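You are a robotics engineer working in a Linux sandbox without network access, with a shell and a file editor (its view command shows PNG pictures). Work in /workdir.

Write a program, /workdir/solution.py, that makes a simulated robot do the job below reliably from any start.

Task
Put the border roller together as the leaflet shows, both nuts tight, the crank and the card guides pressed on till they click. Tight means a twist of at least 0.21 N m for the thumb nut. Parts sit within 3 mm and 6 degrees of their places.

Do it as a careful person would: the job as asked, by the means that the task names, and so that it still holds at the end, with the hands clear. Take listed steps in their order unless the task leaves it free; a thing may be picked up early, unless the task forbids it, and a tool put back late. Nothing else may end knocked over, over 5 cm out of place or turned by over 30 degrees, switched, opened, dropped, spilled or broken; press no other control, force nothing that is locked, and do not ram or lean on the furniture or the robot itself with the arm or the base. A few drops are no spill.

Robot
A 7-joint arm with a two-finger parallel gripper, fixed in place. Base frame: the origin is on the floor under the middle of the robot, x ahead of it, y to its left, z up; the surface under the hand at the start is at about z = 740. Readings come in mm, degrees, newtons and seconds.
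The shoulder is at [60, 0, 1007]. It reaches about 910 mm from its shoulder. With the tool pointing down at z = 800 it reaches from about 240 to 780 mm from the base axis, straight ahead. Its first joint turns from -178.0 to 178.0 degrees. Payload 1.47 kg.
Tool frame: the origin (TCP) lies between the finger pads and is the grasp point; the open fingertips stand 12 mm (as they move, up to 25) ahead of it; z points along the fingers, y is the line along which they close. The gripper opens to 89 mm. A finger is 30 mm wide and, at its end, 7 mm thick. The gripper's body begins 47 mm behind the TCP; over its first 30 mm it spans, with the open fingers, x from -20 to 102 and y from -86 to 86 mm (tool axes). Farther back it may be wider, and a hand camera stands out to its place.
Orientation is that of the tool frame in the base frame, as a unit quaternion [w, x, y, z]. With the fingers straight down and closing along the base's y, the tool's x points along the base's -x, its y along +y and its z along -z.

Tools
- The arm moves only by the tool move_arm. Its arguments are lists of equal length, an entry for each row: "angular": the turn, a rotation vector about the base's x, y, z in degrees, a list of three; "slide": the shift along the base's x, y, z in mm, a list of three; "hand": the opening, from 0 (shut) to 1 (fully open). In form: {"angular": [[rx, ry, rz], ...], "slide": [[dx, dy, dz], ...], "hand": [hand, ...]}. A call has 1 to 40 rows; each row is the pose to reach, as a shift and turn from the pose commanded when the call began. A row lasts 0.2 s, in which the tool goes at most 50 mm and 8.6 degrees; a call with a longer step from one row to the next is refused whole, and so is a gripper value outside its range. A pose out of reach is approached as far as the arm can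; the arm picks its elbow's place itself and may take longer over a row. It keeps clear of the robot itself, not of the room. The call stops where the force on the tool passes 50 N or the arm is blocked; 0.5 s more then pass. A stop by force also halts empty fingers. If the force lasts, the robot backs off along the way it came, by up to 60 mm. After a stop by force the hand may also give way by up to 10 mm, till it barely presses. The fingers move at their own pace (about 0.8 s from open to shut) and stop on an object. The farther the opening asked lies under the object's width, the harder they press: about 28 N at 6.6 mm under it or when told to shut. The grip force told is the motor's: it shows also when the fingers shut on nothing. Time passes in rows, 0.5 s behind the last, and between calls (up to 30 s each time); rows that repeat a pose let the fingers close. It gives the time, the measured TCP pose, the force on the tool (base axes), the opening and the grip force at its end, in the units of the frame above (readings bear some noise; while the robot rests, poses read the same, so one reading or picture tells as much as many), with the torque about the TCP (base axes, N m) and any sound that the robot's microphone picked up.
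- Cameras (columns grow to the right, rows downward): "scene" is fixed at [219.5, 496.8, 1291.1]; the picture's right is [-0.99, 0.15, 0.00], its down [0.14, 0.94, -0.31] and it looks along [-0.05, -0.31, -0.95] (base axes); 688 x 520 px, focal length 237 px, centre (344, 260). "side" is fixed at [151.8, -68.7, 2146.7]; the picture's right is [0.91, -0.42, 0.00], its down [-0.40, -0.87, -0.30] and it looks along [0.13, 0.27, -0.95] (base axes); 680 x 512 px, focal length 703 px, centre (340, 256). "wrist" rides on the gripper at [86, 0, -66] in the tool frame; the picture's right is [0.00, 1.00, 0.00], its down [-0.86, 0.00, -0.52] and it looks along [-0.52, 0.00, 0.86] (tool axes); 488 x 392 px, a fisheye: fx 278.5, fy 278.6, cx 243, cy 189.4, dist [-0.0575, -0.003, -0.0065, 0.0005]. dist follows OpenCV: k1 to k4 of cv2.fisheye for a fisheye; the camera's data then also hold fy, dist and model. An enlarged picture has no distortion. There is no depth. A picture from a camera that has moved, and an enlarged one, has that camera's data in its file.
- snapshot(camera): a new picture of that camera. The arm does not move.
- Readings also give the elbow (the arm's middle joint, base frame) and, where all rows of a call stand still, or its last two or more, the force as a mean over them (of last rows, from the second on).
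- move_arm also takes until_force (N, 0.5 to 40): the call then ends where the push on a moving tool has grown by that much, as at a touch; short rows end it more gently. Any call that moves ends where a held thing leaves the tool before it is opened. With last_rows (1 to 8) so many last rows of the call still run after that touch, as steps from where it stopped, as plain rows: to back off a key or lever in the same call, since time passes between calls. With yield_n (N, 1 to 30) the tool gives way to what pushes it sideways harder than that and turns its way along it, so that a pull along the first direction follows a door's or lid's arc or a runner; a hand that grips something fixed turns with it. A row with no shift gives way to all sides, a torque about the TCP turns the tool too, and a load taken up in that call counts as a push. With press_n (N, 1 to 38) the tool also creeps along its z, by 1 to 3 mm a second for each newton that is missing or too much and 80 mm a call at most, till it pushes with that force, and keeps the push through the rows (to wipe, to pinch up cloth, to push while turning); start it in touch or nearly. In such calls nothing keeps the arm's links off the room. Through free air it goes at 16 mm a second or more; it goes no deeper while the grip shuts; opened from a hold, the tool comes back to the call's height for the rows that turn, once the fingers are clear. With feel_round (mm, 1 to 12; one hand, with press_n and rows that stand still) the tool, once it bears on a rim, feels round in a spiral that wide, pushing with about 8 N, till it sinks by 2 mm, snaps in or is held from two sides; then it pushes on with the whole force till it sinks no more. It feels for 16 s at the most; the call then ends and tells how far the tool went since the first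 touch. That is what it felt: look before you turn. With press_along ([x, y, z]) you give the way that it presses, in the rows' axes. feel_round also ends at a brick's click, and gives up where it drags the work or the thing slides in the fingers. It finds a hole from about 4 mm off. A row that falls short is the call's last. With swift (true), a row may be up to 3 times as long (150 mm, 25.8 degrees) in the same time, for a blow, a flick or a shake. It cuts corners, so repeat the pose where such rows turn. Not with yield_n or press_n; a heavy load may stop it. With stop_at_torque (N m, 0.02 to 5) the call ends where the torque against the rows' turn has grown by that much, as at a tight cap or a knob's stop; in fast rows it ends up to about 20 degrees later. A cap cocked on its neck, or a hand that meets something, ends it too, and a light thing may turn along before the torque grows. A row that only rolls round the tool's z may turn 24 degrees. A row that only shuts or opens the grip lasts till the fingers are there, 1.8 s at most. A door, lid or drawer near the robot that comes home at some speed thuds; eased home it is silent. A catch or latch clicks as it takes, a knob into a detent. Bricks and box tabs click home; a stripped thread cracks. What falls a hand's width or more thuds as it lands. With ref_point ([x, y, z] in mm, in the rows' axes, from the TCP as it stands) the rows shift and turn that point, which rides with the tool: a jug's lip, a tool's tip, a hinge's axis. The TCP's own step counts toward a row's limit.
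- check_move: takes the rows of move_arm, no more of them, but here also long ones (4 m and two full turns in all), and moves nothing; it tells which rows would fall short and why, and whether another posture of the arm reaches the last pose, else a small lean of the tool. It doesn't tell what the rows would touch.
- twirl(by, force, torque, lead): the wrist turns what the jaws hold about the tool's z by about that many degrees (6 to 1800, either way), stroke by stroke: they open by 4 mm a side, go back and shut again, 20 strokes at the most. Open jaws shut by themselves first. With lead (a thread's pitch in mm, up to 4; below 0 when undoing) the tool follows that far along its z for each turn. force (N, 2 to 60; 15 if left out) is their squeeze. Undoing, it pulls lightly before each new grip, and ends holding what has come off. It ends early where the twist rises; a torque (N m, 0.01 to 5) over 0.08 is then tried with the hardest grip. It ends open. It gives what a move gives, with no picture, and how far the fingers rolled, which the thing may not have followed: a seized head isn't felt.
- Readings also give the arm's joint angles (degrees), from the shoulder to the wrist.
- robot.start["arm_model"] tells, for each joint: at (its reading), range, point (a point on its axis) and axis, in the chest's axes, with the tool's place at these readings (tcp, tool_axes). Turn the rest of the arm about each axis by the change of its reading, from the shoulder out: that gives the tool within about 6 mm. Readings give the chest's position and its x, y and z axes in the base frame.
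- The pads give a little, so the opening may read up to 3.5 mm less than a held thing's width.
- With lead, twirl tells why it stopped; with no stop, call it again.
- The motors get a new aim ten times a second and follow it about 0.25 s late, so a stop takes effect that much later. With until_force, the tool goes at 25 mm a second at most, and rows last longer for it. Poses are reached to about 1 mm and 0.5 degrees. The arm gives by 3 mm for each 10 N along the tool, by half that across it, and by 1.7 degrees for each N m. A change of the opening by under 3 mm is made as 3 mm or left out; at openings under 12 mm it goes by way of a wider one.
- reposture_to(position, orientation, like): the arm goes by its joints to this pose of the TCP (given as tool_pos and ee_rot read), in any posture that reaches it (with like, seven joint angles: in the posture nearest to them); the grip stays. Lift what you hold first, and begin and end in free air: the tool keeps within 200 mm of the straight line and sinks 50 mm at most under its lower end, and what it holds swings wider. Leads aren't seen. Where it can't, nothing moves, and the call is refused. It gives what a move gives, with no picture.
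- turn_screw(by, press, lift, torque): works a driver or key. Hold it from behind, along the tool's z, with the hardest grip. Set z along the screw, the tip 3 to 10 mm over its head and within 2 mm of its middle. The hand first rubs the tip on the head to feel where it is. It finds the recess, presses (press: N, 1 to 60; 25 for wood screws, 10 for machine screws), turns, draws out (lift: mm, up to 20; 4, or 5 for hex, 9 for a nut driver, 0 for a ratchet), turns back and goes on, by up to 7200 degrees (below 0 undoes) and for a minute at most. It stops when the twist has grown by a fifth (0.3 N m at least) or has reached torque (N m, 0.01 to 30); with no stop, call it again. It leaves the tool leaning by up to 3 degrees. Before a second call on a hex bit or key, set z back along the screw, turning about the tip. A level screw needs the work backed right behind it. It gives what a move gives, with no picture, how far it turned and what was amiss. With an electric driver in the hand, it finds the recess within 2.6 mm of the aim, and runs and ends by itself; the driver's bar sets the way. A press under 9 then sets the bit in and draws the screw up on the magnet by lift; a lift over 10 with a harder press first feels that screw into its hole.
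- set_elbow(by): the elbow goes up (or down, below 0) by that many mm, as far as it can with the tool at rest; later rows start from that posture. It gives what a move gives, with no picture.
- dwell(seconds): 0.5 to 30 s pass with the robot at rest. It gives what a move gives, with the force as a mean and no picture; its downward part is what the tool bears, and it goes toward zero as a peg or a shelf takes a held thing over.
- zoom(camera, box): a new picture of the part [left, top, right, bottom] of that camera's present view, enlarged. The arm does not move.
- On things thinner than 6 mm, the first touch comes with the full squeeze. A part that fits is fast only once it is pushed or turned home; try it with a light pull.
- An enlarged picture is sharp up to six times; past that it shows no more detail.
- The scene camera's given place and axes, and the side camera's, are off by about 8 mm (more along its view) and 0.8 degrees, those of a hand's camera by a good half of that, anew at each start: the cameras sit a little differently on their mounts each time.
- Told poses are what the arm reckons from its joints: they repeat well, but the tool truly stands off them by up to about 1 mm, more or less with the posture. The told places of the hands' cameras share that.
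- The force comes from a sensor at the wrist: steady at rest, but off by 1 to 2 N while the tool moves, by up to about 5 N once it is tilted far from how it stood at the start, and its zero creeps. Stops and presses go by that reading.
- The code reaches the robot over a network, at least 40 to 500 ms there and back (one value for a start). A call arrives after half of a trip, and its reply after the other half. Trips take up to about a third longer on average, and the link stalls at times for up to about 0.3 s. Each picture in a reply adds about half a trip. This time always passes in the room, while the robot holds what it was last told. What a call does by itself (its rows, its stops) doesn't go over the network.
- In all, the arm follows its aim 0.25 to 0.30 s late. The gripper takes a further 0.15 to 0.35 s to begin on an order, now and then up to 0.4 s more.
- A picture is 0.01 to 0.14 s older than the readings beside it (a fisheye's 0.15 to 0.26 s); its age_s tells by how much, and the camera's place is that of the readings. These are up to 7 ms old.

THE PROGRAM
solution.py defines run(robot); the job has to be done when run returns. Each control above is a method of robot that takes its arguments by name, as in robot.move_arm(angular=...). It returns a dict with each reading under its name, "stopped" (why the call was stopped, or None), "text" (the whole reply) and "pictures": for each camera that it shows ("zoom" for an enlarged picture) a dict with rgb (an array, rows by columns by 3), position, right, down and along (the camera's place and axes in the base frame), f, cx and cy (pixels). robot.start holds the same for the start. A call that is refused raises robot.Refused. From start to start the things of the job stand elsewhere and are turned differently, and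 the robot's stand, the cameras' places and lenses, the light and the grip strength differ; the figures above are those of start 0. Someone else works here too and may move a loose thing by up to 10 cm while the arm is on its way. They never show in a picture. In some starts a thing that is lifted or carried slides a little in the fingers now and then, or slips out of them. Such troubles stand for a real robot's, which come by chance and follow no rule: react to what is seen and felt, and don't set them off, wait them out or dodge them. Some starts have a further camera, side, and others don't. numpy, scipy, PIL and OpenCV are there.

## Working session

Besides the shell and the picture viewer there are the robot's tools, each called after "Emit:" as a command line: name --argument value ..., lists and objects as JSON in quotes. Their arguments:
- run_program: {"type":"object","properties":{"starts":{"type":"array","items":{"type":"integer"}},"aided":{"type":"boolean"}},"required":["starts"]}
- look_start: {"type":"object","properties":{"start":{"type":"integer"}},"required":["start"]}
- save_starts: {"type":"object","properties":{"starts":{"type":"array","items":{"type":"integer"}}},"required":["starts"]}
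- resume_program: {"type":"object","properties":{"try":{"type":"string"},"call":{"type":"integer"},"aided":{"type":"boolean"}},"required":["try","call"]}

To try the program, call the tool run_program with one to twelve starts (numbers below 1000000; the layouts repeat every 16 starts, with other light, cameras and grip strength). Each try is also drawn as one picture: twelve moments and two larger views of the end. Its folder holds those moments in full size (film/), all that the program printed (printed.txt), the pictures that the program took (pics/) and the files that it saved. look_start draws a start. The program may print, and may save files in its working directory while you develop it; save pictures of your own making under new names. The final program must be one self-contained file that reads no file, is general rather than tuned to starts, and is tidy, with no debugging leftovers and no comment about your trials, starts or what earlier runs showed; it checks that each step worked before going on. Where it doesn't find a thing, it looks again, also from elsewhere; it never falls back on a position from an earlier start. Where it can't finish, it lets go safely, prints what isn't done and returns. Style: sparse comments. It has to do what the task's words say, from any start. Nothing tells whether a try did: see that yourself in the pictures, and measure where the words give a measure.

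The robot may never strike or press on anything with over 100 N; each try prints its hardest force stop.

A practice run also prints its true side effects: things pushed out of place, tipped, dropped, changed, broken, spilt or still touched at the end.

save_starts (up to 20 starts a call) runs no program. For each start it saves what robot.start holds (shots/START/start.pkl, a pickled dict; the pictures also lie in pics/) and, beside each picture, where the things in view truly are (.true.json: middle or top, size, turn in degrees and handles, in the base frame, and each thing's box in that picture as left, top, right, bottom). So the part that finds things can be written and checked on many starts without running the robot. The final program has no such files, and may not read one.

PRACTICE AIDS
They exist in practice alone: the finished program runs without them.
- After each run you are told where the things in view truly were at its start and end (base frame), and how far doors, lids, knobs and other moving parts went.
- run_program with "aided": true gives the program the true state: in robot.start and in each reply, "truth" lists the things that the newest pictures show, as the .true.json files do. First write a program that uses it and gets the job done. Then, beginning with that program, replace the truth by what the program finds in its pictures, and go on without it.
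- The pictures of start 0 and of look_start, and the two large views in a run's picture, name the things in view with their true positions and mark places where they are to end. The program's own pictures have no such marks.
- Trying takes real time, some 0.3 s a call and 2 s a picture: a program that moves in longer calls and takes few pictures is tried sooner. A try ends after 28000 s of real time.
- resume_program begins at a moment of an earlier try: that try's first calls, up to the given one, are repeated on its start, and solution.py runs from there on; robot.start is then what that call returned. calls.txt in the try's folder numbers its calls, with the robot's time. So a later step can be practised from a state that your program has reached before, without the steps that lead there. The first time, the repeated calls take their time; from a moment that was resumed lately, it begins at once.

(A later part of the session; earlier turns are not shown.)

Emit:
run_program --starts '[201,202,203,204,205,206,207,208,209,210,211,212]'

```text
start 201: the program ran to its end; ended at 1154 s after 394 calls; force stops 0; side effects: none; picture: runs/051_start201/film.png
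truly, at the start (base frame, mm): roller base middle [430.0, 327.0, 798.0], turned -46.0 degrees; bearing block middle [243.0, 286.0, 759.0], turned -98.0 degrees; bearing block middle [145.0, 448.0, 759.0], turned 111.0 degrees; bearing block middle [193.0, 612.0, 759.0], turned -89.0 degrees; bearing block middle [75.0, 431.0, 759.0], turned 70.0 degrees; pressure pad middle [402.0, 121.0, 750.0], turned -83.0 degrees; pressure pad middle [628.0, 8.0, 750.0], turned -152.0 degrees; plain roller middle [570.0, 115.0, 766.0], turned 44.0 degrees; dotted roller middle [619.0, 150.0, 766.0], turned 44.0 degrees; feed table middle [320.0, 222.0, 766.0], turned 137.0 degrees; exit table middle [128.0, 554.0, 763.0], turned 160.0 degrees; top bridge middle [255.0, 411.0, 752.0], turned -13.0 degrees; card guide middle [649.0, 318.0, 753.0], turned -49.0 degrees; card guide middle [640.0, 264.0, 753.0], turned 58.0 degrees; thumb nut middle [570.0, 37.0, 755.0], turned -2.0 degrees; thumb nut middle [743.0, 114.0, 755.0], turned 107.0 degrees
truly, at the end (base frame, mm): roller base middle [430.0, 327.0, 798.0], turned -46.0 degrees; bearing block middle [469.0, 286.0, 777.0], turned 134.0 degrees; bearing block middle [392.0, 366.0, 777.0], turned -47.0 degrees; bearing block middle [193.0, 612.0, 759.0], turned -89.0 degrees; bearing block middle [79.0, 462.0, 759.0], turned 70.0 degrees; pressure pad middle [402.0, 121.0, 750.0], turned -83.0 degrees; pressure pad middle [628.0, 8.0, 750.0], turned -152.0 degrees; plain roller middle [430.0, 327.0, 785.0], turned -136.0 degrees; dotted roller middle [619.0, 150.0, 766.0], turned 44.0 degrees; feed table middle [404.0, 312.0, 805.0], turned 99.0 degrees; exit table middle [128.0, 554.0, 763.0], turned 160.0 degrees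; top bridge middle [255.0, 411.0, 752.0], turned -13.0 degrees; card guide middle [650.0, 318.0, 753.0], turned -1.0 degrees; card guide middle [641.0, 265.0, 753.0], turned 13.0 degrees; thumb nut middle [570.0, 37.0, 755.0], turned -2.0 degrees; thumb nut middle [743.0, 114.0, 755.0], turned 107.0 degrees
With the bearing block: the part slipped out of the fingers.
With the feed table: the part slipped out of the fingers.
With the feed table: the part slipped out of the fingers.
FAILED 3 Stuck('no feed table is to be had')

start 202: the program ran to its end; ended at 1253 s after 385 calls; force stops 0; side effects: none; picture: runs/051_start202/film.png
truly, at the start (base frame, mm): roller base middle [451.0, 383.0, 798.0], turned -46.0 degrees; bearing block middle [407.0, 243.0, 759.0], turned -166.0 degrees; bearing block middle [164.0, 434.0, 759.0], turned -28.0 degrees; bearing block middle [220.0, 666.0, 759.0], turned -20.0 degrees; bearing block middle [115.0, 538.0, 759.0], turned 32.0 degrees; pressure pad middle [290.0, 349.0, 750.0], turned -151.0 degrees; pressure pad middle [655.0, 13.0, 747.0], turned -48.0 degrees; plain roller middle [593.0, 172.0, 766.0], turned 44.0 degrees; dotted roller middle [642.0, 208.0, 766.0], turned 44.0 degrees; feed table middle [343.0, 465.0, 766.0], turned 76.0 degrees; exit table middle [298.0, 545.0, 766.0], turned -125.0 degrees; top bridge middle [369.0, 697.0, 752.0], turned -63.0 degrees; card guide middle [543.0, 333.0, 753.0], turned 142.0 degrees; card guide middle [459.0, 525.0, 753.0], turned -61.0 degrees; thumb nut middle [579.0, 1.0, 755.0], turned -46.0 degrees; thumb nut middle [754.0, 222.0, 755.0], turned -50.0 degrees
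truly, at the end (base frame, mm): roller base middle [451.0, 383.0, 798.0], turned -46.0 degrees; bearing block middle [438.0, 356.0, 777.0], turned -114.0 degrees; bearing block middle [413.0, 423.0, 777.0], turned 135.0 degrees; bearing block middle [490.0, 344.0, 777.0], turned -46.0 degrees; bearing block middle [115.0, 538.0, 759.0], turned 32.0 degrees; pressure pad middle [290.0, 349.0, 750.0], turned -151.0 degrees; pressure pad middle [655.0, 13.0, 747.0], turned -47.0 degrees; plain roller middle [598.0, 288.0, 759.0], turned -62.0 degrees; dotted roller middle [642.0, 208.0, 766.0], turned 44.0 degrees; feed table middle [343.0, 465.0, 766.0], turned 76.0 degrees; exit table middle [298.0, 545.0, 766.0], turned -125.0 degrees; top bridge middle [369.0, 697.0, 752.0], turned -63.0 degrees; card guide middle [542.0, 332.0, 753.0], turned -122.0 degrees; card guide middle [460.0, 525.0, 753.0], turned 19.0 degrees; thumb nut middle [579.0, 1.0, 755.0], turned -46.0 degrees; thumb nut middle [754.0, 222.0, 755.0], turned -50.0 degrees
With the bearing block: the part slipped out of the fingers.
With the plain roller: the part slipped out of the fingers.
FAILED 2 Stuck('no plain roller is to be had')

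start 203: the program ran to its end; ended at 5076 s after 1555 calls; force stops 0; side effects: press bearing4 was dropped, not set down; press bearing3 was dropped, not set down; press bridge was dropped, not set down; picture: runs/051_start203/film.png
truly, at the start (base frame, mm): roller base middle [437.0, 256.0, 798.0], turned 139.0 degrees; bearing block middle [423.0, 401.0, 759.0], turned 166.0 degrees; bearing block middle [162.0, 555.0, 759.0], turned 120.0 degrees; bearing block middle [123.0, 472.0, 759.0], turned -4.0 degrees; bearing block middle [292.0, 466.0, 759.0], turned 128.0 degrees; pressure pad middle [516.0, 185.0, 750.0], turned 153.0 degrees; pressure pad middle [761.0, 174.0, 750.0], turned 60.0 degrees; plain roller middle [585.0, 111.0, 766.0], turned 45.0 degrees; dotted roller middle [633.0, 147.0, 766.0], turned 45.0 degrees; feed table middle [336.0, 356.0, 766.0], turned 20.0 degrees; exit table middle [239.0, 502.0, 766.0], turned 72.0 degrees; top bridge middle [340.0, 537.0, 752.0], turned -45.0 degrees; card guide middle [330.0, 438.0, 753.0], turned 28.0 degrees; card guide middle [555.0, 311.0, 753.0], turned -132.0 degrees; thumb nut middle [653.0, 14.0, 755.0], turned 160.0 degrees; thumb nut middle [536.0, -26.0, 755.0], turned 132.0 degrees
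truly, at the end (base frame, mm): roller base middle [437.0, 256.0, 798.0], turned 139.0 degrees; bearing block middle [479.0, 220.0, 777.0], turned -41.0 degrees; bearing block middle [479.0, 220.0, 804.0], turned 139.0 degrees; bearing block middle [395.0, 292.0, 804.0], turned 139.0 degrees; bearing block middle [396.0, 292.0, 777.0], turned 139.0 degrees; pressure pad middle [395.0, 292.0, 821.0], turned 140.0 degrees; pressure pad middle [479.0, 220.0, 821.0], turned -42.0 degrees; plain roller middle [438.0, 256.0, 785.0], turned -131.0 degrees; dotted roller middle [431.0, 262.0, 811.0], turned 49.0 degrees; feed table middle [473.0, 297.0, 777.0], turned -41.0 degrees; exit table middle [402.0, 215.0, 777.0], turned -41.0 degrees; top bridge middle [438.0, 256.0, 831.0], turned 139.0 degrees; card guide middle [454.0, 313.0, 803.0], turned -157.0 degrees; card guide middle [491.0, 281.0, 803.0], turned -130.0 degrees; thumb nut middle [384.0, 279.0, 846.0], turned -133.0 degrees; thumb nut middle [490.0, 233.0, 846.0], turned -98.0 degrees
With the bearing block: the part slipped out of the fingers.
With the bearing block: the part slipped out of the fingers.
With the bearing block: the part slipped out of the fingers.
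With the bearing block: the part slipped out of the fingers.
With the card guide: the part slipped out of the fingers.
With the card guide: the part slipped out of the fingers.
With the card guide: the part slipped out of the fingers.
With the card guide: the part slipped out of the fingers.
With the card guide: the part slipped out of the fingers.
With the card guide: the part slipped out of the fingers.
With the card guide: the part slipped out of the fingers.
With the card guide: the part slipped out of the fingers.
With the card guide: the part slipped out of the fingers.
With the bearing block: the part slipped out of the fingers.
With the bearing block: the part slipped out of the fingers.
With the bearing block: the part slipped out of the fingers.
With the dotted roller: the part slipped out of the fingers.
With the top bridge: the part slipped out of the fingers.
With the top bridge: the part slipped out of the fingers.
With the top bridge: the part slipped out of the fingers.
With the top bridge: the part slipped out of the fingers.
With the thumb nut: the part slipped out of the fingers.
With the thumb nut: the part slipped out of the fingers.
With the thumb nut: the thumb nut is not tight.
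FAILED 14 Stuck('no thumb nut is to be had')

start 204: the program ran to its end; ended at 868 s after 300 calls; force stops 0; side effects: none; picture: runs/051_start204/film.png
truly, at the start (base frame, mm): roller base middle [507.0, 203.0, 798.0], turned -143.0 degrees; bearing block middle [430.0, 82.0, 759.0], turned 59.0 degrees; bearing block middle [276.0, 405.0, 759.0], turned -151.0 degrees; bearing block middle [155.0, 313.0, 759.0], turned -38.0 degrees; bearing block middle [193.0, 432.0, 759.0], turned -141.0 degrees; pressure pad middle [231.0, 223.0, 750.0], turned -160.0 degrees; pressure pad middle [695.0, -109.0, 750.0], turned 179.0 degrees; plain roller middle [611.0, 16.0, 766.0], turned 43.0 degrees; dotted roller middle [661.0, 51.0, 766.0], turned 43.0 degrees; feed table middle [331.0, 317.0, 766.0], turned -126.0 degrees; exit table middle [236.0, 488.0, 766.0], turned 78.0 degrees; top bridge middle [406.0, 456.0, 752.0], turned -6.0 degrees; card guide middle [413.0, 157.0, 753.0], turned 71.0 degrees; card guide middle [339.0, 101.0, 753.0], turned 106.0 degrees; thumb nut middle [714.0, 63.0, 755.0], turned 43.0 degrees; thumb nut middle [771.0, -30.0, 755.0], turned -119.0 degrees
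truly, at the end (base frame, mm): roller base middle [507.0, 203.0, 798.0], turned -143.0 degrees; bearing block middle [464.0, 170.0, 777.0], turned -142.0 degrees; bearing block middle [551.0, 237.0, 777.0], turned -142.0 degrees; bearing block middle [155.0, 313.0, 759.0], turned -38.0 degrees; bearing block middle [338.0, 349.0, 800.0], turned -138.0 degrees; pressure pad middle [232.0, 223.0, 750.0], turned -160.0 degrees; pressure pad middle [695.0, -109.0, 750.0], turned 179.0 degrees; plain roller middle [507.0, 203.0, 785.0], turned -52.0 degrees; dotted roller middle [660.0, 51.0, 766.0], turned 43.0 degrees; feed table middle [331.0, 317.0, 766.0], turned -126.0 degrees; exit table middle [236.0, 488.0, 766.0], turned 78.0 degrees; top bridge middle [406.0, 456.0, 752.0], turned -6.0 degrees; card guide middle [413.0, 157.0, 753.0], turned 71.0 degrees; card guide middle [339.0, 101.0, 753.0], turned 106.0 degrees; thumb nut middle [714.0, 63.0, 755.0], turned 43.0 degrees; thumb nut middle [771.0, -30.0, 755.0], turned -119.0 degrees
With the bearing block: the part slipped out of the fingers.
With the plain roller: the part slipped out of the fingers.
FAILED 3 Stuck('no feed table is to be had')

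start 205: the program ran to its end; ended at 1605 s after 461 calls; force stops 0; side effects: none; picture: runs/051_start205/film.png
truly, at the start (base frame, mm): roller base middle [457.0, -111.0, 798.0], turned -90.0 degrees; bearing block middle [328.0, -219.0, 759.0], turned 123.0 degrees; bearing block middle [372.0, 62.0, 759.0], turned 42.0 degrees; bearing block middle [335.0, 274.0, 758.0], turned -47.0 degrees; bearing block middle [270.0, 165.0, 759.0], turned 14.0 degrees; pressure pad middle [583.0, -237.0, 750.0], turned 149.0 degrees; pressure pad middle [398.0, -488.0, 750.0], turned 160.0 degrees; plain roller middle [411.0, -361.0, 766.0], turned 0.0 degrees; dotted roller middle [471.0, -370.0, 766.0], turned 0.0 degrees; feed table middle [282.0, -32.0, 766.0], turned 98.0 degrees; exit table middle [447.0, 172.0, 766.0], turned 100.0 degrees; top bridge middle [629.0, 130.0, 752.0], turned 3.0 degrees; card guide middle [516.0, -292.0, 753.0], turned 135.0 degrees; card guide middle [524.0, 18.0, 753.0], turned -34.0 degrees; thumb nut middle [298.0, -444.0, 755.0], turned -137.0 degrees; thumb nut middle [503.0, -483.0, 755.0], turned -119.0 degrees
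truly, at the end (base frame, mm): roller base middle [457.0, -111.0, 798.0], turned -90.0 degrees; bearing block middle [328.0, -219.0, 759.0], turned 123.0 degrees; bearing block middle [458.0, -56.0, 777.0], turned 90.0 degrees; bearing block middle [335.0, 274.0, 758.0], turned -47.0 degrees; bearing block middle [458.0, -166.0, 777.0], turned 90.0 degrees; pressure pad middle [583.0, -237.0, 750.0], turned 149.0 degrees; pressure pad middle [398.0, -488.0, 750.0], turned 160.0 degrees; plain roller middle [458.0, -111.0, 785.0], turned 0.0 degrees; dotted roller middle [470.0, -370.0, 766.0], turned 0.0 degrees; feed table middle [302.0, -11.0, 766.0], turned 63.0 degrees; exit table middle [447.0, 172.0, 766.0], turned 100.0 degrees; top bridge middle [629.0, 130.0, 752.0], turned 3.0 degrees; card guide middle [638.0, -345.0, 757.0], turned -117.0 degrees; card guide middle [525.0, 19.0, 753.0], turned 43.0 degrees; thumb nut middle [298.0, -444.0, 755.0], turned -137.0 degrees; thumb nut middle [503.0, -483.0, 755.0], turned -119.0 degrees
With the plain roller: the part slipped out of the fingers.
With the plain roller: the part slipped out of the fingers.
With the feed table: the part slipped out of the fingers.
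FAILED 3 Stuck('no feed table is to be had')

start 206: the program ran to its end; ended at 3724 s after 1225 calls; force stops 0; side effects: none; picture: runs/051_start206/film.png
truly, at the start (base frame, mm): roller base middle [264.0, 445.0, 798.0], turned -48.0 degrees; bearing block middle [274.0, 596.0, 759.0], turned -53.0 degrees; bearing block middle [-6.0, 487.0, 759.0], turned 90.0 degrees; bearing block middle [25.0, 572.0, 759.0], turned 46.0 degrees; bearing block middle [-31.0, 550.0, 759.0], turned 74.0 degrees; pressure pad middle [314.0, 235.0, 750.0], turned -170.0 degrees; pressure pad middle [617.0, 347.0, 750.0], turned 168.0 degrees; plain roller middle [399.0, 230.0, 766.0], turned 42.0 degrees; dotted roller middle [449.0, 264.0, 766.0], turned 42.0 degrees; feed table middle [168.0, 535.0, 766.0], turned -30.0 degrees; exit table middle [-91.0, 632.0, 763.0], turned 101.0 degrees; top bridge middle [95.0, 696.0, 752.0], turned -36.0 degrees; card guide middle [410.0, 528.0, 753.0], turned -46.0 degrees; card guide middle [153.0, 309.0, 753.0], turned 62.0 degrees; thumb nut middle [346.0, 90.0, 755.0], turned -48.0 degrees; thumb nut middle [472.0, 110.0, 755.0], turned 176.0 degrees
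truly, at the end (base frame, mm): roller base middle [264.0, 445.0, 798.0], turned -48.0 degrees; bearing block middle [301.0, 405.0, 777.0], turned -47.0 degrees; bearing block middle [-6.0, 487.0, 759.0], turned 90.0 degrees; bearing block middle [227.0, 486.0, 777.0], turned 133.0 degrees; bearing block middle [-31.0, 550.0, 759.0], turned 74.0 degrees; pressure pad middle [309.0, 233.0, 750.0], turned -163.0 degrees; pressure pad middle [617.0, 347.0, 750.0], turned 168.0 degrees; plain roller middle [264.0, 446.0, 785.0], turned -138.0 degrees; dotted roller middle [449.0, 264.0, 766.0], turned 42.0 degrees; feed table middle [224.0, 409.0, 777.0], turned 132.0 degrees; exit table middle [303.0, 482.0, 777.0], turned -48.0 degrees; top bridge middle [95.0, 696.0, 752.0], turned -36.0 degrees; card guide middle [207.0, 426.0, 803.0], turned -38.0 degrees; card guide middle [222.0, 461.0, 775.0], turned -143.0 degrees; thumb nut middle [346.0, 90.0, 755.0], turned -48.0 degrees; thumb nut middle [472.0, 110.0, 755.0], turned 176.0 degrees
With the plain roller: the part slipped out of the fingers.
With the feed table: the part slipped out of the fingers.
With the feed table: the part slipped out of the fingers.
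With the feed table: the part slipped out of the fingers.
With the feed table: there is no free way.
With the feed table: the part slipped out of the fingers.
With the feed table: there is no free way.
With the card guide: the part slipped out of the fingers.
With the card guide: the part slipped out of the fingers.
With the card guide: the part slipped out of the fingers.
With the card guide: the part slipped out of the fingers.
With the card guide: the part slipped out of the fingers.
With the card guide: the part slipped out of the fingers.
With the card guide: the part slipped out of the fingers.
With the card guide: the part slipped out of the fingers.
FAILED 6 Stuck('no card guide is to be had')

start 207: the program ran to its end; ended at 1738 s after 651 calls; force stops 0; side effects: press guide1 on the floor; picture: runs/051_start207/film.png
truly, at the start (base frame, mm): roller base middle [513.0, 298.0, 798.0], turned -80.0 degrees; bearing block middle [593.0, 540.0, 759.0], turned -116.0 degrees; bearing block middle [307.0, 516.0, 759.0], turned 31.0 degrees; bearing block middle [187.0, 550.0, 758.0], turned 161.0 degrees; bearing block middle [366.0, 635.0, 759.0], turned -59.0 degrees; pressure pad middle [703.0, 329.0, 750.0], turned -60.0 degrees; pressure pad middle [656.0, -11.0, 750.0], turned -176.0 degrees; plain roller middle [689.0, 144.0, 766.0], turned 42.0 degrees; dotted roller middle [739.0, 179.0, 766.0], turned 42.0 degrees; feed table middle [436.0, 477.0, 766.0], turned 102.0 degrees; exit table middle [236.0, 689.0, 760.0], turned -144.0 degrees; top bridge middle [462.0, 580.0, 752.0], turned -48.0 degrees; card guide middle [654.0, 340.0, 753.0], turned 172.0 degrees; card guide middle [396.0, 385.0, 753.0], turned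 17.0 degrees; thumb nut middle [814.0, 84.0, 755.0], turned 78.0 degrees; thumb nut middle [749.0, 42.0, 755.0], turned 54.0 degrees
truly, at the end (base frame, mm): roller base middle [513.0, 298.0, 798.0], turned -80.0 degrees; bearing block middle [436.0, 515.0, 754.0], turned 32.0 degrees; bearing block middle [524.0, 245.0, 777.0], turned 101.0 degrees; bearing block middle [186.0, 550.0, 757.0], turned 160.0 degrees; bearing block middle [503.0, 353.0, 777.0], turned -80.0 degrees; pressure pad middle [703.0, 329.0, 750.0], turned -60.0 degrees; pressure pad middle [656.0, -11.0, 750.0], turned -176.0 degrees; plain roller middle [514.0, 299.0, 785.0], turned -169.0 degrees; dotted roller middle [739.0, 178.0, 766.0], turned 42.0 degrees; feed table middle [460.0, 289.0, 777.0], turned -80.0 degrees; exit table middle [567.0, 308.0, 777.0], turned -80.0 degrees; top bridge middle [462.0, 580.0, 752.0], turned -48.0 degrees; card guide middle [333.0, 455.0, 7.0], turned 128.0 degrees; card guide middle [476.0, 308.0, 771.0], turned 97.0 degrees; thumb nut middle [814.0, 84.0, 755.0], turned 78.0 degrees; thumb nut middle [749.0, 42.0, 755.0], turned 54.0 degrees
With the bearing block: the part slipped out of the fingers.
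With the bearing block: the part slipped out of the fingers.
With the bearing block: the part slipped out of the fingers.
With the card guide: the part slipped out of the fingers.
With the card guide: the part slipped out of the fingers.
With the card guide: the part slipped out of the fingers.
With the card guide: the part slipped out of the fingers.
FAILED 5 Stuck('no card guide is to be had')

start 208: the program ran to its end; ended at 1544 s after 561 calls; force stops 0; side effects: none; picture: runs/051_start208/film.png
truly, at the start (base frame, mm): roller base middle [359.0, 303.0, 798.0], turned 52.0 degrees; bearing block middle [354.0, 506.0, 759.0], turned -23.0 degrees; bearing block middle [87.0, 451.0, 759.0], turned 80.0 degrees; bearing block middle [59.0, 399.0, 759.0], turned -124.0 degrees; bearing block middle [27.0, 495.0, 759.0], turned -95.0 degrees; pressure pad middle [178.0, 303.0, 750.0], turned 30.0 degrees; pressure pad middle [563.0, -13.0, 750.0], turned -49.0 degrees; plain roller middle [497.0, 129.0, 766.0], turned 45.0 degrees; dotted roller middle [546.0, 166.0, 766.0], turned 45.0 degrees; feed table middle [255.0, 418.0, 766.0], turned 140.0 degrees; exit table middle [112.0, 562.0, 766.0], turned 89.0 degrees; top bridge middle [243.0, 648.0, 752.0], turned 54.0 degrees; card guide middle [154.0, 358.0, 753.0], turned 138.0 degrees; card guide middle [486.0, 332.0, 753.0], turned -136.0 degrees; thumb nut middle [463.0, -35.0, 755.0], turned 153.0 degrees; thumb nut middle [480.0, 32.0, 755.0], turned 71.0 degrees
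truly, at the end (base frame, mm): roller base middle [359.0, 303.0, 798.0], turned 52.0 degrees; bearing block middle [325.0, 261.0, 777.0], turned 52.0 degrees; bearing block middle [393.0, 346.0, 777.0], turned 52.0 degrees; bearing block middle [175.0, 470.0, 754.0], turned 13.0 degrees; bearing block middle [27.0, 495.0, 759.0], turned -95.0 degrees; pressure pad middle [178.0, 303.0, 750.0], turned 30.0 degrees; pressure pad middle [563.0, -13.0, 750.0], turned -49.0 degrees; plain roller middle [359.0, 303.0, 785.0], turned 142.0 degrees; dotted roller middle [546.0, 166.0, 766.0], turned 45.0 degrees; feed table middle [372.0, 353.0, 814.0], turned 138.0 degrees; exit table middle [112.0, 562.0, 766.0], turned 89.0 degrees; top bridge middle [243.0, 648.0, 752.0], turned 54.0 degrees; card guide middle [153.0, 357.0, 753.0], turned -132.0 degrees; card guide middle [487.0, 331.0, 753.0], turned -49.0 degrees; thumb nut middle [463.0, -35.0, 755.0], turned 153.0 degrees; thumb nut middle [480.0, 32.0, 755.0], turned 71.0 degrees
With the bearing block: the part slipped out of the fingers.
With the bearing block: the part slipped out of the fingers.
With the bearing block: the part slipped out of the fingers.
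With the feed table: the part slipped out of the fingers.
With the feed table: the part slipped out of the fingers.
With the feed table: the part slipped out of the fingers.
FAILED 3 Stuck('no feed table is to be had')

start 209: the program ran to its end; ended at 3227 s after 1103 calls; force stops 0; side effects: none; picture: runs/051_start209/film.png
truly, at the start (base frame, mm): roller base middle [376.0, 348.0, 798.0], turned -45.0 degrees; bearing block middle [271.0, 442.0, 759.0], turned -80.0 degrees; bearing block middle [140.0, 609.0, 759.0], turned 59.0 degrees; bearing block middle [67.0, 413.0, 759.0], turned -156.0 degrees; bearing block middle [190.0, 421.0, 759.0], turned -128.0 degrees; pressure pad middle [314.0, 168.0, 750.0], turned -69.0 degrees; pressure pad middle [492.0, 78.0, 750.0], turned 138.0 degrees; plain roller middle [520.0, 138.0, 766.0], turned 45.0 degrees; dotted roller middle [568.0, 175.0, 766.0], turned 45.0 degrees; feed table middle [253.0, 269.0, 766.0], turned 107.0 degrees; exit table middle [53.0, 552.0, 763.0], turned 135.0 degrees; top bridge middle [259.0, 606.0, 752.0], turned -28.0 degrees; card guide middle [611.0, 306.0, 753.0], turned 123.0 degrees; card guide middle [367.0, 467.0, 753.0], turned -69.0 degrees; thumb nut middle [465.0, 21.0, 755.0], turned 161.0 degrees; thumb nut middle [588.0, -19.0, 749.0], turned 74.0 degrees
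truly, at the end (base frame, mm): roller base middle [376.0, 348.0, 798.0], turned -45.0 degrees; bearing block middle [338.0, 387.0, 777.0], turned 135.0 degrees; bearing block middle [416.0, 309.0, 804.0], turned 135.0 degrees; bearing block middle [416.0, 309.0, 777.0], turned 135.0 degrees; bearing block middle [338.0, 387.0, 804.0], turned 135.0 degrees; pressure pad middle [415.0, 309.0, 821.0], turned -45.0 degrees; plain roller middle [377.0, 349.0, 785.0], turned 45.0 degrees; dotted roller middle [383.0, 342.0, 811.0], turned 45.0 degrees; feed table middle [338.0, 310.0, 777.0], turned 135.0 degrees; exit table middle [415.0, 386.0, 777.0], turned -45.0 degrees; top bridge middle [377.0, 348.0, 831.0], turned -45.0 degrees; card guide middle [355.0, 293.0, 803.0], turned 178.0 degrees; card guide middle [321.0, 327.0, 803.0], turned -160.0 degrees; thumb nut middle [325.0, 375.0, 846.0], turned -16.0 degrees; thumb nut middle [569.0, 144.0, 760.0], turned 58.0 degrees; roller crank middle [636.0, 257.0, 755.0], turned 45.0 degrees
With the card guide: the part slipped out of the fingers.
With the card guide: the part slipped out of the fingers.
With the card guide: the part slipped out of the fingers.
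With the card guide: the part slipped out of the fingers.
With the card guide: the part slipped out of the fingers.
With the card guide: the part slipped out of the fingers.
With the bearing block: the part slipped out of the fingers.
With the bearing block: the part slipped out of the fingers.
With the bearing block: the part slipped out of the fingers.
With the bearing block: the part slipped out of the fingers.
With the bearing block: the part slipped out of the fingers.
With the thumb nut: the part slipped out of the fingers.
FAILED 14 Stuck('no thumb nut is to be had')

start 210: the program ran to its end; ended at 1027 s after 322 calls; force stops 0; side effects: none; picture: runs/051_start210/film.png
truly, at the start (base frame, mm): roller base middle [433.0, 336.0, 798.0], turned 134.0 degrees; bearing block middle [397.0, 525.0, 759.0], turned -98.0 degrees; bearing block middle [72.0, 589.0, 758.0], turned 70.0 degrees; bearing block middle [125.0, 426.0, 759.0], turned 148.0 degrees; bearing block middle [116.0, 519.0, 759.0], turned 35.0 degrees; pressure pad middle [415.0, 166.0, 750.0], turned -50.0 degrees; pressure pad middle [692.0, 112.0, 750.0], turned -79.0 degrees; plain roller middle [544.0, 156.0, 766.0], turned 46.0 degrees; dotted roller middle [592.0, 193.0, 766.0], turned 46.0 degrees; feed table middle [245.0, 380.0, 766.0], turned 135.0 degrees; exit table middle [237.0, 533.0, 766.0], turned -29.0 degrees; top bridge middle [278.0, 656.0, 752.0], turned -97.0 degrees; card guide middle [321.0, 363.0, 753.0], turned 112.0 degrees; card guide middle [367.0, 570.0, 753.0], turned -13.0 degrees; thumb nut middle [711.0, 248.0, 755.0], turned -38.0 degrees; thumb nut middle [566.0, -17.0, 755.0], turned -34.0 degrees
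truly, at the end (base frame, mm): roller base middle [433.0, 336.0, 798.0], turned 134.0 degrees; bearing block middle [395.0, 376.0, 777.0], turned 133.0 degrees; bearing block middle [72.0, 589.0, 758.0], turned 70.0 degrees; bearing block middle [471.0, 296.0, 777.0], turned 133.0 degrees; bearing block middle [111.0, 519.0, 754.0], turned -138.0 degrees; pressure pad middle [415.0, 166.0, 750.0], turned -50.0 degrees; pressure pad middle [692.0, 112.0, 750.0], turned -79.0 degrees; plain roller middle [543.0, 207.0, 771.0], turned -144.0 degrees; dotted roller middle [594.0, 194.0, 766.0], turned 44.0 degrees; feed table middle [245.0, 380.0, 766.0], turned 135.0 degrees; exit table middle [237.0, 533.0, 766.0], turned -29.0 degrees; top bridge middle [278.0, 656.0, 752.0], turned -97.0 degrees; card guide middle [322.0, 363.0, 753.0], turned 43.0 degrees; card guide middle [367.0, 571.0, 753.0], turned 53.0 degrees; thumb nut middle [711.0, 248.0, 755.0], turned -38.0 degrees; thumb nut middle [566.0, -17.0, 755.0], turned -34.0 degrees
With the bearing block: the part slipped out of the fingers.
With the plain roller: the part slipped out of the fingers.
FAILED 2 Stuck('no plain roller is to be had')

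start 211: the program did not end by itself; ended at 918 s after 469 calls; force stops 0; side effects: none; picture: runs/051_start211/film.png
truly, at the start (base frame, mm): roller base middle [399.0, 380.0, 798.0], turned -47.0 degrees; bearing block middle [476.0, 271.0, 759.0], turned -150.0 degrees; bearing block middle [235.0, 682.0, 759.0], turned -85.0 degrees; bearing block middle [42.0, 541.0, 759.0], turned 104.0 degrees; bearing block middle [221.0, 597.0, 759.0], turned 176.0 degrees; pressure pad middle [339.0, 214.0, 750.0], turned -15.0 degrees; pressure pad middle [526.0, -13.0, 750.0], turned -178.0 degrees; plain roller middle [534.0, 165.0, 766.0], turned 43.0 degrees; dotted roller middle [584.0, 199.0, 766.0], turned 43.0 degrees; feed table middle [269.0, 478.0, 766.0], turned -47.0 degrees; exit table middle [137.0, 640.0, 763.0], turned 126.0 degrees; top bridge middle [331.0, 566.0, 752.0], turned -122.0 degrees; card guide middle [385.0, 517.0, 753.0], turned -5.0 degrees; card guide middle [606.0, 340.0, 753.0], turned 151.0 degrees; thumb nut middle [701.0, 165.0, 755.0], turned -46.0 degrees; thumb nut middle [665.0, 211.0, 755.0], turned 132.0 degrees
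truly, at the end (base frame, mm): roller base middle [399.0, 380.0, 798.0], turned -48.0 degrees; bearing block middle [476.0, 271.0, 759.0], turned -150.0 degrees; bearing block middle [362.0, 421.0, 777.0], turned 132.0 degrees; bearing block middle [42.0, 541.0, 759.0], turned 104.0 degrees; bearing block middle [437.0, 339.0, 777.0], turned -48.0 degrees; pressure pad middle [339.0, 214.0, 750.0], turned -15.0 degrees; pressure pad middle [526.0, -13.0, 750.0], turned -178.0 degrees; plain roller middle [400.0, 381.0, 785.0], turned 42.0 degrees; dotted roller middle [584.0, 199.0, 766.0], turned 43.0 degrees; feed table middle [360.0, 344.0, 777.0], turned 132.0 degrees; exit table middle [439.0, 417.0, 777.0], turned 133.0 degrees; top bridge middle [331.0, 566.0, 752.0], turned -122.0 degrees; card guide middle [355.0, 354.0, 804.0], turned -34.0 degrees; card guide middle [343.0, 361.0, 803.0], turned -120.0 degrees; thumb nut middle [701.0, 165.0, 755.0], turned -46.0 degrees; thumb nut middle [665.0, 211.0, 755.0], turned 132.0 degrees
With the bearing block: the part slipped out of the fingers.
With the bearing block: the part slipped out of the fingers.
With the bearing block: the part slipped out of the fingers.
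With the bearing block: the part slipped out of the fingers.
With the feed table: the part slipped out of the fingers.
With the card guide: the part slipped out of the fingers.
With the card guide: the part slipped out of the fingers.

start 212: the program ran to its end; ended at 3392 s after 1113 calls; force stops 0; side effects: none; picture: runs/051_start212/film.png
truly, at the start (base frame, mm): roller base middle [514.0, 330.0, 798.0], turned -47.0 degrees; bearing block middle [498.0, 165.0, 759.0], turned -134.0 degrees; bearing block middle [218.0, 554.0, 759.0], turned -145.0 degrees; bearing block middle [269.0, 433.0, 759.0], turned 113.0 degrees; bearing block middle [187.0, 483.0, 759.0], turned 57.0 degrees; pressure pad middle [711.0, 307.0, 750.0], turned 18.0 degrees; pressure pad middle [607.0, 60.0, 750.0], turned -173.0 degrees; plain roller middle [651.0, 116.0, 766.0], turned 43.0 degrees; dotted roller middle [701.0, 151.0, 766.0], turned 43.0 degrees; feed table middle [404.0, 410.0, 766.0], turned -146.0 degrees; exit table middle [341.0, 487.0, 766.0], turned 66.0 degrees; top bridge middle [431.0, 621.0, 752.0], turned -143.0 degrees; card guide middle [516.0, 467.0, 753.0], turned -73.0 degrees; card guide middle [452.0, 216.0, 753.0], turned 141.0 degrees; thumb nut middle [828.0, 183.0, 755.0], turned 64.0 degrees; thumb nut middle [627.0, -3.0, 755.0], turned -104.0 degrees
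truly, at the end (base frame, mm): roller base middle [514.0, 330.0, 798.0], turned -47.0 degrees; bearing block middle [551.0, 290.0, 777.0], turned -47.0 degrees; bearing block middle [218.0, 554.0, 759.0], turned -145.0 degrees; bearing block middle [269.0, 433.0, 759.0], turned 113.0 degrees; bearing block middle [477.0, 371.0, 777.0], turned 133.0 degrees; pressure pad middle [711.0, 307.0, 750.0], turned 18.0 degrees; pressure pad middle [607.0, 60.0, 750.0], turned -173.0 degrees; plain roller middle [514.0, 331.0, 785.0], turned -137.0 degrees; dotted roller middle [701.0, 151.0, 766.0], turned 43.0 degrees; feed table middle [405.0, 561.0, 772.0], turned -69.0 degrees; exit table middle [341.0, 488.0, 766.0], turned 66.0 degrees; top bridge middle [431.0, 621.0, 752.0], turned -143.0 degrees; card guide middle [517.0, 468.0, 753.0], turned 15.0 degrees; card guide middle [451.0, 216.0, 753.0], turned -129.0 degrees; thumb nut middle [828.0, 183.0, 755.0], turned 64.0 degrees; thumb nut middle [627.0, -3.0, 755.0], turned -104.0 degrees
With the bearing block: the part slipped out of the fingers.
With the bearing block: the part slipped out of the fingers.
With the bearing block: the part slipped out of the fingers.
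With the feed table: the part slipped out of the fingers.
With the feed table: the part slipped out of the fingers.
With the feed table: the part slipped out of the fingers.
With the feed table: the part slipped out of the fingers.
With the feed table: the part slipped out of the fingers.
With the feed table: the part slipped out of the fingers.
With the feed table: the part slipped out of the fingers.
With the feed table: the part slipped out of the fingers.
With the feed table: the part slipped out of the fingers.
With the feed table: the part slipped out of the fingers.
With the feed table: the part slipped out of the fingers.
With the feed table: the part slipped out of the fingers.
FAILED 3 Stuck('the feed table could not be mounted')
```

```bash
cd /workdir/runs; for s in 211 203 205 202 210 209; do echo "== $s"; ls -la --time-style=+%H:%M 051_start$s/log.txt | cut -c30-; grep -v -E '^\s+(File|\^|~|j\.|self\.|thing|raise)|Traceback' 051_start$s/log.txt | tail -16 | cut -c1-190; done
```

```text
== 211
 09:29 051_start211/log.txt
   404 take 0 0.99 [ 0.01 -0.86  0.65 -0.6   0.01 -0.  ] [187.66 525.07 753.15]
   409 gripped 13.7 [ 0.02  0.38 -0.15  0.25  0.01  0.06]
   415 held [-0.4   0.18 -0.13 -0.   -0.02  0.02] 0.85 0.81 [-0.58  0.27 -0.09 -0.01  1.72  0.01]
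   416 base 0.57 [-0.03 -0.72  0.02 -0.   -0.   -0.02]
   417 play 0.75 [-0.07 -0.12  0.13 -0.   -0.01  0.02]
   418 hover 0 [ 0.36  0.25 -0.17 -0.14 -0.17  0.08]
   419 seat 0.09 [0.7 0.9 2.1] []
   422 sits None 1.0 1.0 [-0.08 -0.45  0.  ] 0.2
   429 press 0.3 ['snap']
STEP 6 card guide 431 199
   437 examine card guide [1.0, 1.0] (0, 9.430238149809192e-06) [386.57 518.22 753.14]
   443 take 0 0.98 [ 0.01 -0.27  0.54  0.17  0.01 -0.  ] [385.96 518.26 753.15]
   447 gripped 13.7 [ 0.04 -0.19  0.59 -0.14 -0.01  0.19]
   450 DROP card guide [ -18.58 -175.31  142.18] [ -9.09   6.08 142.18]
   450 MISHAP the part slipped out of the fingers ['mount', 'bring', 'travel']
   456 base 0.71 [ 0.01  0.82 -0.04  0.   -0.    0.03]
== 203
3 11:01 051_start203/log.txt
   1335 held [ 0.2   0.03  0.23 -0.    0.    0.01] 0.68 0.56 [-0.94 -0.15  1.63  0.01 -0.71  0.01]
   1336 base 0.97 [-0.61  0.5   0.02 -0.   -0.   -0.08]
   1337 hover 0 [-0.2   0.28 -0.    0.2   0.12 -0.06]
   1338 seat -3.23 [-0.1  2.1 -0.3] []
   1339 twirl 2.91 fingers rolled: 230.0 | strokes: 2 | stopped: the grip shut on nothing {'fingers rolled': 230.0, 'strokes': 2}
   1342 base 0.82 [-0.72 -0.46 -0.01  0.   -0.    0.02]
   1342 MISHAP the thumb nut is not tight ['fasten', 'tighten']
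   1347 base 0.81 [ 0.46 -1.05  0.01 -0.   -0.    0.08]
   1350 sits 140 0.64 1.0 [-0.16  0.98  0.  ] 2.59
   1353 sits 230 0.5 0.75 [ 0.86  1.58 -0.15] 1.32
   1357 sits 40 0.55 0.89 [ 0.75  1.02 -0.78] 1.15
   1419 stray 0.62 [520.15 249.8  740.  ] (1, 29.881034151522698)
   1454 examine thumb nut [0.51] (1, 16.335228677167308) [522.59 249.25 739.7 ]
   1527 stray 0.59 [443.1  281.28 780.07] (1, 24.422741084020274)
   1552 examine thumb nut [0.27] (1, 24.27528641135497) [443.3  282.11 780.09]
<run_path>.Stuck: no thumb nut is to be had
== 205
 10:37 051_start205/log.txt
   222 examine plain roller [0.92, 0.9] (0, 5.093387746403427e-05) [ 455.86 -249.17  759.32]
   225 take 0 0.87 [ 0.41  0.58 -0.05 -5.27 -0.    0.01] [ 456.45 -248.76  759.27]
   228 gripped 25.7 [ 0.34  0.48  0.08 -0.15 -0.21  0.2 ]
   234 held [ 0.67 -0.03  0.01 -0.    0.    0.08] 0.89 0.88 [ 0.73 -0.03 -0.06 -0.    0.06  0.08]
   235 base 0.8 [ 0.24  0.55  0.12 -0.02 -0.    0.  ]
   236 hover 0 [-0.09  0.22 -0.    0.   -0.04 -0.23]
   237 seat 0.44 [-1.6  1.2  6.4] []
   241 sits None 0.94 0.96 [-0.18  1.25  1.18] 0.3
STEP 3 feed table 241 279
   246 examine feed table [0.92, 0.92] (0, 0.9879544967521926) [282.69 -32.65 768.04]
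   252 take 0 0.72 [ 0.08  0.49 -0.44  0.12 -0.19 -0.06] [282.24 -32.7  767.61]
   254 gripped 44.1 [-0.34 -0.41 -0.07  0.19  0.2   0.15]
   257 DROP feed table [-101.53 -259.79  148.58] [-76.63 -79.81 148.58]
   257 MISHAP the part slipped out of the fingers ['mount', 'fetch', 'lay_down', 'travel']
   264 base 0.78 [ 0.22 -0.91  0.04 -0.01  0.    0.01]
<run_path>.Stuck: no feed table is to be had
== 202
 10:08 051_start202/log.txt
   236 take 0 0.95 [-0.28  0.05 -0.   -2.1  -0.    0.05] [598.   288.76 759.02]
   240 touched 5.56
   264 stray 0.61 [590.37 284.39 759.75] (0, 0.09944062221754572)
   274 stray 0.81 [598.24 288.79 759.25] (0, 0.10246256593644142)
   276 examine plain roller [0.9, 0.9] (0, 7.824964720612764e-06) [598.44 288.28 759.01]
   280 take 0 0.87 [-0.26  0.37  0.01 -1.49 -0.    0.1 ] [598.05 288.49 759.02]
   283 touched 12.4
   348 stray 0.64 [586.92 282.5  759.7 ] (0, 0.18311733135305247)
   358 stray 0.81 [598.53 288.63 759.54] (0, 0.0002701191940394733)
   362 examine plain roller [0.61, 0.62] (0, 2.219811480254158e-05) [598.23 288.7  759.02]
   366 take 0 0.96 [-0.2   0.12 -0.01 -2.38 -0.    0.02] [598.   288.72 759.01]
   367 touched 12.64
   375 examine plain roller [0.93, 0.93] (0, 4.490232542271539e-05) [597.95 288.6  759.02]
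   379 take 0 0.86 [-0.35  0.19 -0.   -1.55  0.   -0.  ] [597.55 288.61 759.02]
   380 touched 12.01
<run_path>.Stuck: no plain roller is to be had
== 210
 09:59 051_start210/log.txt
   166 examine plain roller [0.7] (0, 9.316396817546119) [543.37 206.07 771.78]
   170 take 0 0.75 [-0.37 -0.11  0.05 -2.53  1.   -0.32] [543.06 206.28 771.89]
   172 touched 12.42
   180 examine plain roller [0.76, 0.79] (0, 9.983957694790274) [543.61 205.84 771.85]
   180 no grasp
   227 stray 0.81 [543.55 206.05 771.71] (0, 9.927436094663648)
   230 examine plain roller [0.68, 0.67] (0, 9.507969499964547) [543.23 206.02 771.36]
   235 take 0 0.74 [-0.08  0.43  0.7   1.44  0.5  -0.23] [543.59 206.25 772.06]
   239 touched 7.83
   288 examine plain roller [0.36] (0, 5.263014220319208e-06) [411.82  62.72 772.9 ]
   302 on base 0.5 [529.69 227.85 812.97] (0, 104.95988844036972)
   312 stray 0.85 [543.63 206.09 771.99] (0, 9.958054814193742)
   315 examine plain roller [0.8, 0.79] (0, 11.198294516237654) [543.95 206.43 773.05]
   315 no grasp
   319 examine plain roller [0.52] (0, 9.215179904081475) [123.98 346.38 769.52]
<run_path>.Stuck: no plain roller is to be had
== 209
9 10:36 051_start209/log.txt
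   979 examine thumb nut [0.97, 0.98] (0, 1.3088102160853195e-05) [568.81 143.72 759.63]
   985 take 0 0.86 [0.59 0.08 0.89 0.   0.   2.05] [569.4  143.83 760.52]
   987 touched 13.37
   1040 on base 0.57 [367.64 383.31 773.33] (1, 1.1452797140040507)
   1050 stray 0.83 [569.27 144.34 759.97] (0, 1.3811836860353797)
   1053 examine thumb nut [0.5] (1, 27.61466702131221) [368.39 385.35 772.99]
   1058 examine thumb nut [0.98, 0.98, 0.98] (0, 1.0900252224719401e-05) [569.21 143.68 759.69]
   1063 take 0 0.97 [-0.07  0.8   1.07 -0.    0.   -0.35] [569.67 144.33 760.76]
   1066 touched 6.23
   1074 examine thumb nut [0.26, 0.94] (0, 1.4209625421253986e-05) [569.01 144.07 759.66]
   1079 take 0 0.89 [ 0.87 -0.3   1.26 -0.   -0.    0.94] [569.88 143.77 760.92]
   1083 touched 6.07
   1091 examine thumb nut [1.0, 1.0] (0, 2.71333509435177e-05) [569.45 143.73 759.73]
   1096 take 0 0.96 [-0.03  0.28  0.55 -0.    0.   -0.36] [569.43 144.01 760.28]
   1098 touched 13.4
<run_path>.Stuck: no thumb nut is to be had
```

```bash
cd /workdir/runs; for s in 201 204 206 207 208; do echo "== $s"; grep -v -E '^\s+(File|\^|~|j\.|self\.|thing|raise)|Traceback' 051_start$s/log.txt | tail -12 | cut -c1-170; done; for s in 201 202 203 204 205 206 207 208 209 210 211 212; do echo $s $(grep STEP 051_start$s/log.txt | tail -1); done; ps aux | grep python | head
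```

```text
== 201
   183 on base 0.7 [399.11 295.88 780.04] (2, 12.745468255691037)
   186 examine feed table [0.68] (2, 11.25081281504377) [399.1  296.11 779.79]
   190 take 0 0.89 [-0.14  0.23 -0.56 -0.96  0.01 -0.52] [398.68 295.52 780.16]
   196 gripped 76.8 [-0.4   0.27  0.09 -0.13  0.16  0.21]
   199 DROP feed table [ -58.99 -212.19  163.08] [-37.06 -30.95 163.08]
   199 MISHAP the part slipped out of the fingers ['mount', 'fetch', 'lay_down', 'travel']
   204 base 0.87 [-0.    0.09 -0.02 -0.    0.    0.01]
   288 stray 0.73 [362.81 258.25 722.38] (0, 23.635648720404586)
   291 examine feed table [0.8] (0, 23.94231401795107) [363.38 258.19 722.15]
   291 no grasp
   294 examine feed table [0.42] (0, 16.508693964637942) [366.66 258.01 728.05]
<run_path>.Stuck: no feed table is to be had
== 204
   180 hover 0 [-0.18  0.45 -0.   -0.   -0.16 -0.11]
   181 seat 1.08 [-2.9 -0.7  7.9] []
   185 sits None 0.91 0.94 [0.43 0.73 1.24] 0.16
STEP 3 feed table 185 101
   219 on base 0.83 [582.77 341.47 873.54] (1, 39.44654685511751)
   222 examine feed table [0.14] (1, 21.260636737696224) [583.25 342.42 873.5 ]
   250 examine feed table [0.31] (1, 24.975943757070556) [339.05 312.57 787.06]
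   258 examine feed table [0.28, 0.38] (1, 4.6692911155228286e-05) [332.03 316.18 781.07]
   282 examine feed table [0.35] (0, 1.8860476299618448e-05) [316.09 298.44 766.33]
   294 on base 0.74 [585.59 334.21 852.74] (2, 35.64894056415884)
   297 examine feed table [0.16] (2, 40.777370996668274) [585.35 333.42 852.25]
<run_path>.Stuck: no feed table is to be had
== 206
   1119 base 0.87 [-0.27 -0.01  0.03 -0.01 -0.01 -0.07]
   1120 play 0.87 [-0.16 -0.45  0.17  0.01 -0.02  0.41]
   1122 hover 0 [ 0.11 -0.5  -0.05 -0.08 -0.17 -0.03]
   1123 seat 0.19 [ 0.1 -1.1  4.5] []
   1127 sits None 1.0 1.0 [-0.52 -0.87  0.  ] 0.33
   1132 press 0.7 ['snap']
STEP 6 card guide 1134 1075
   1169 on base 0.91 [222.12 460.81 768.8 ] (0, 89.19145285917412)
   1221 on base 0.77 [221.97 460.71 774.21] (1, 4.047312274939915)
   1224 examine card guide [0.93] (1, 1.7621689505503623e-05) [221.74 460.76 774.83]
   1224 no grasp
<run_path>.Stuck: no card guide is to be had
== 207
   503 held [-0.13 -0.09 -0.17  0.   -0.04 -0.01] 0.86 1.0 [-0.34 -0.17 -0.04  0.   -2.45 -0.02]
   505 laid -0.01
   513 examine card guide [0.98, 0.98] (0, 0.0) [443.34 395.55 752.64]
   518 take 0 1.0 [ 0.01 -0.24  0.13 -0.52  0.02  0.  ] [443.11 395.56 752.65]
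   522 gripped 14.0 [ 0.36  0.13 -0.38  0.01  0.2  -0.05]
   524 HEARD thud, thud
   525 DROP card guide [ -44.88 -287.64  126.98] [-34.64 -62.77 126.98]
   525 MISHAP the part slipped out of the fingers ['mount', 'bring', 'travel']
   531 base 0.66 [-0.06  0.07  0.03  0.    0.   -0.05]
   587 stray 0.75 [478.74 306.83 775.52] (0, 95.4724114646731)
   590 examine card guide [0.38] (0, 95.21814267200077) [478.54 308.67 775.09]
<run_path>.Stuck: no card guide is to be had
== 208
   338 DROP feed table [ -86.44 -110.5   131.88] [ 99.95  99.65 131.88]
   338 MISHAP the part slipped out of the fingers ['mount', 'bring', 'travel']
   344 base 0.81 [-0.29  0.47  0.04  0.01  0.   -0.03]
   360 examine feed table [0.97, 0.97] (0, 0.26496640691219714) [330.91 460.11 767.12]
   363 take 0 0.99 [-0.3  -0.07 -1.09  0.03 -0.26 -0.07] [331.31 460.11 766.03]
   368 gripped 44.0 [ 0.2  -0.44  0.96 -0.02 -0.23  0.06]
   371 DROP feed table [   2.26 -145.21  185.68] [ 56.52  14.58 185.68]
   371 MISHAP the part slipped out of the fingers ['mount', 'bring', 'travel']
   376 base 0.8 [-0.17  0.15  0.06  0.01  0.    0.07]
   464 stray 0.73 [384.73 344.55 733.7 ] (2, 9.411492799507403)
   467 examine feed table [0.55] (2, 30.69039409839982) [384.2  343.92 733.94]
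<run_path>.Stuck: no feed table is to be had
201 STEP 3 feed table 144 62
202 STEP 2 plain roller 141 80
203 STEP 14 thumb nut 1264 688
204 STEP 3 feed table 185 101
205 STEP 3 feed table 241 279
206 STEP 6 card guide 1134 1075
207 STEP 5 card guide 341 164
208 STEP 3 feed table 185 93
209 STEP 14 thumb nut 906 391
210 STEP 2 plain roller 125 56
211 STEP 6 card guide 431 199
212 STEP 3 feed table 250 141
agent    30590  0.0  0.0   4320  2668 ?        S    11:05   0:00 grep python
```

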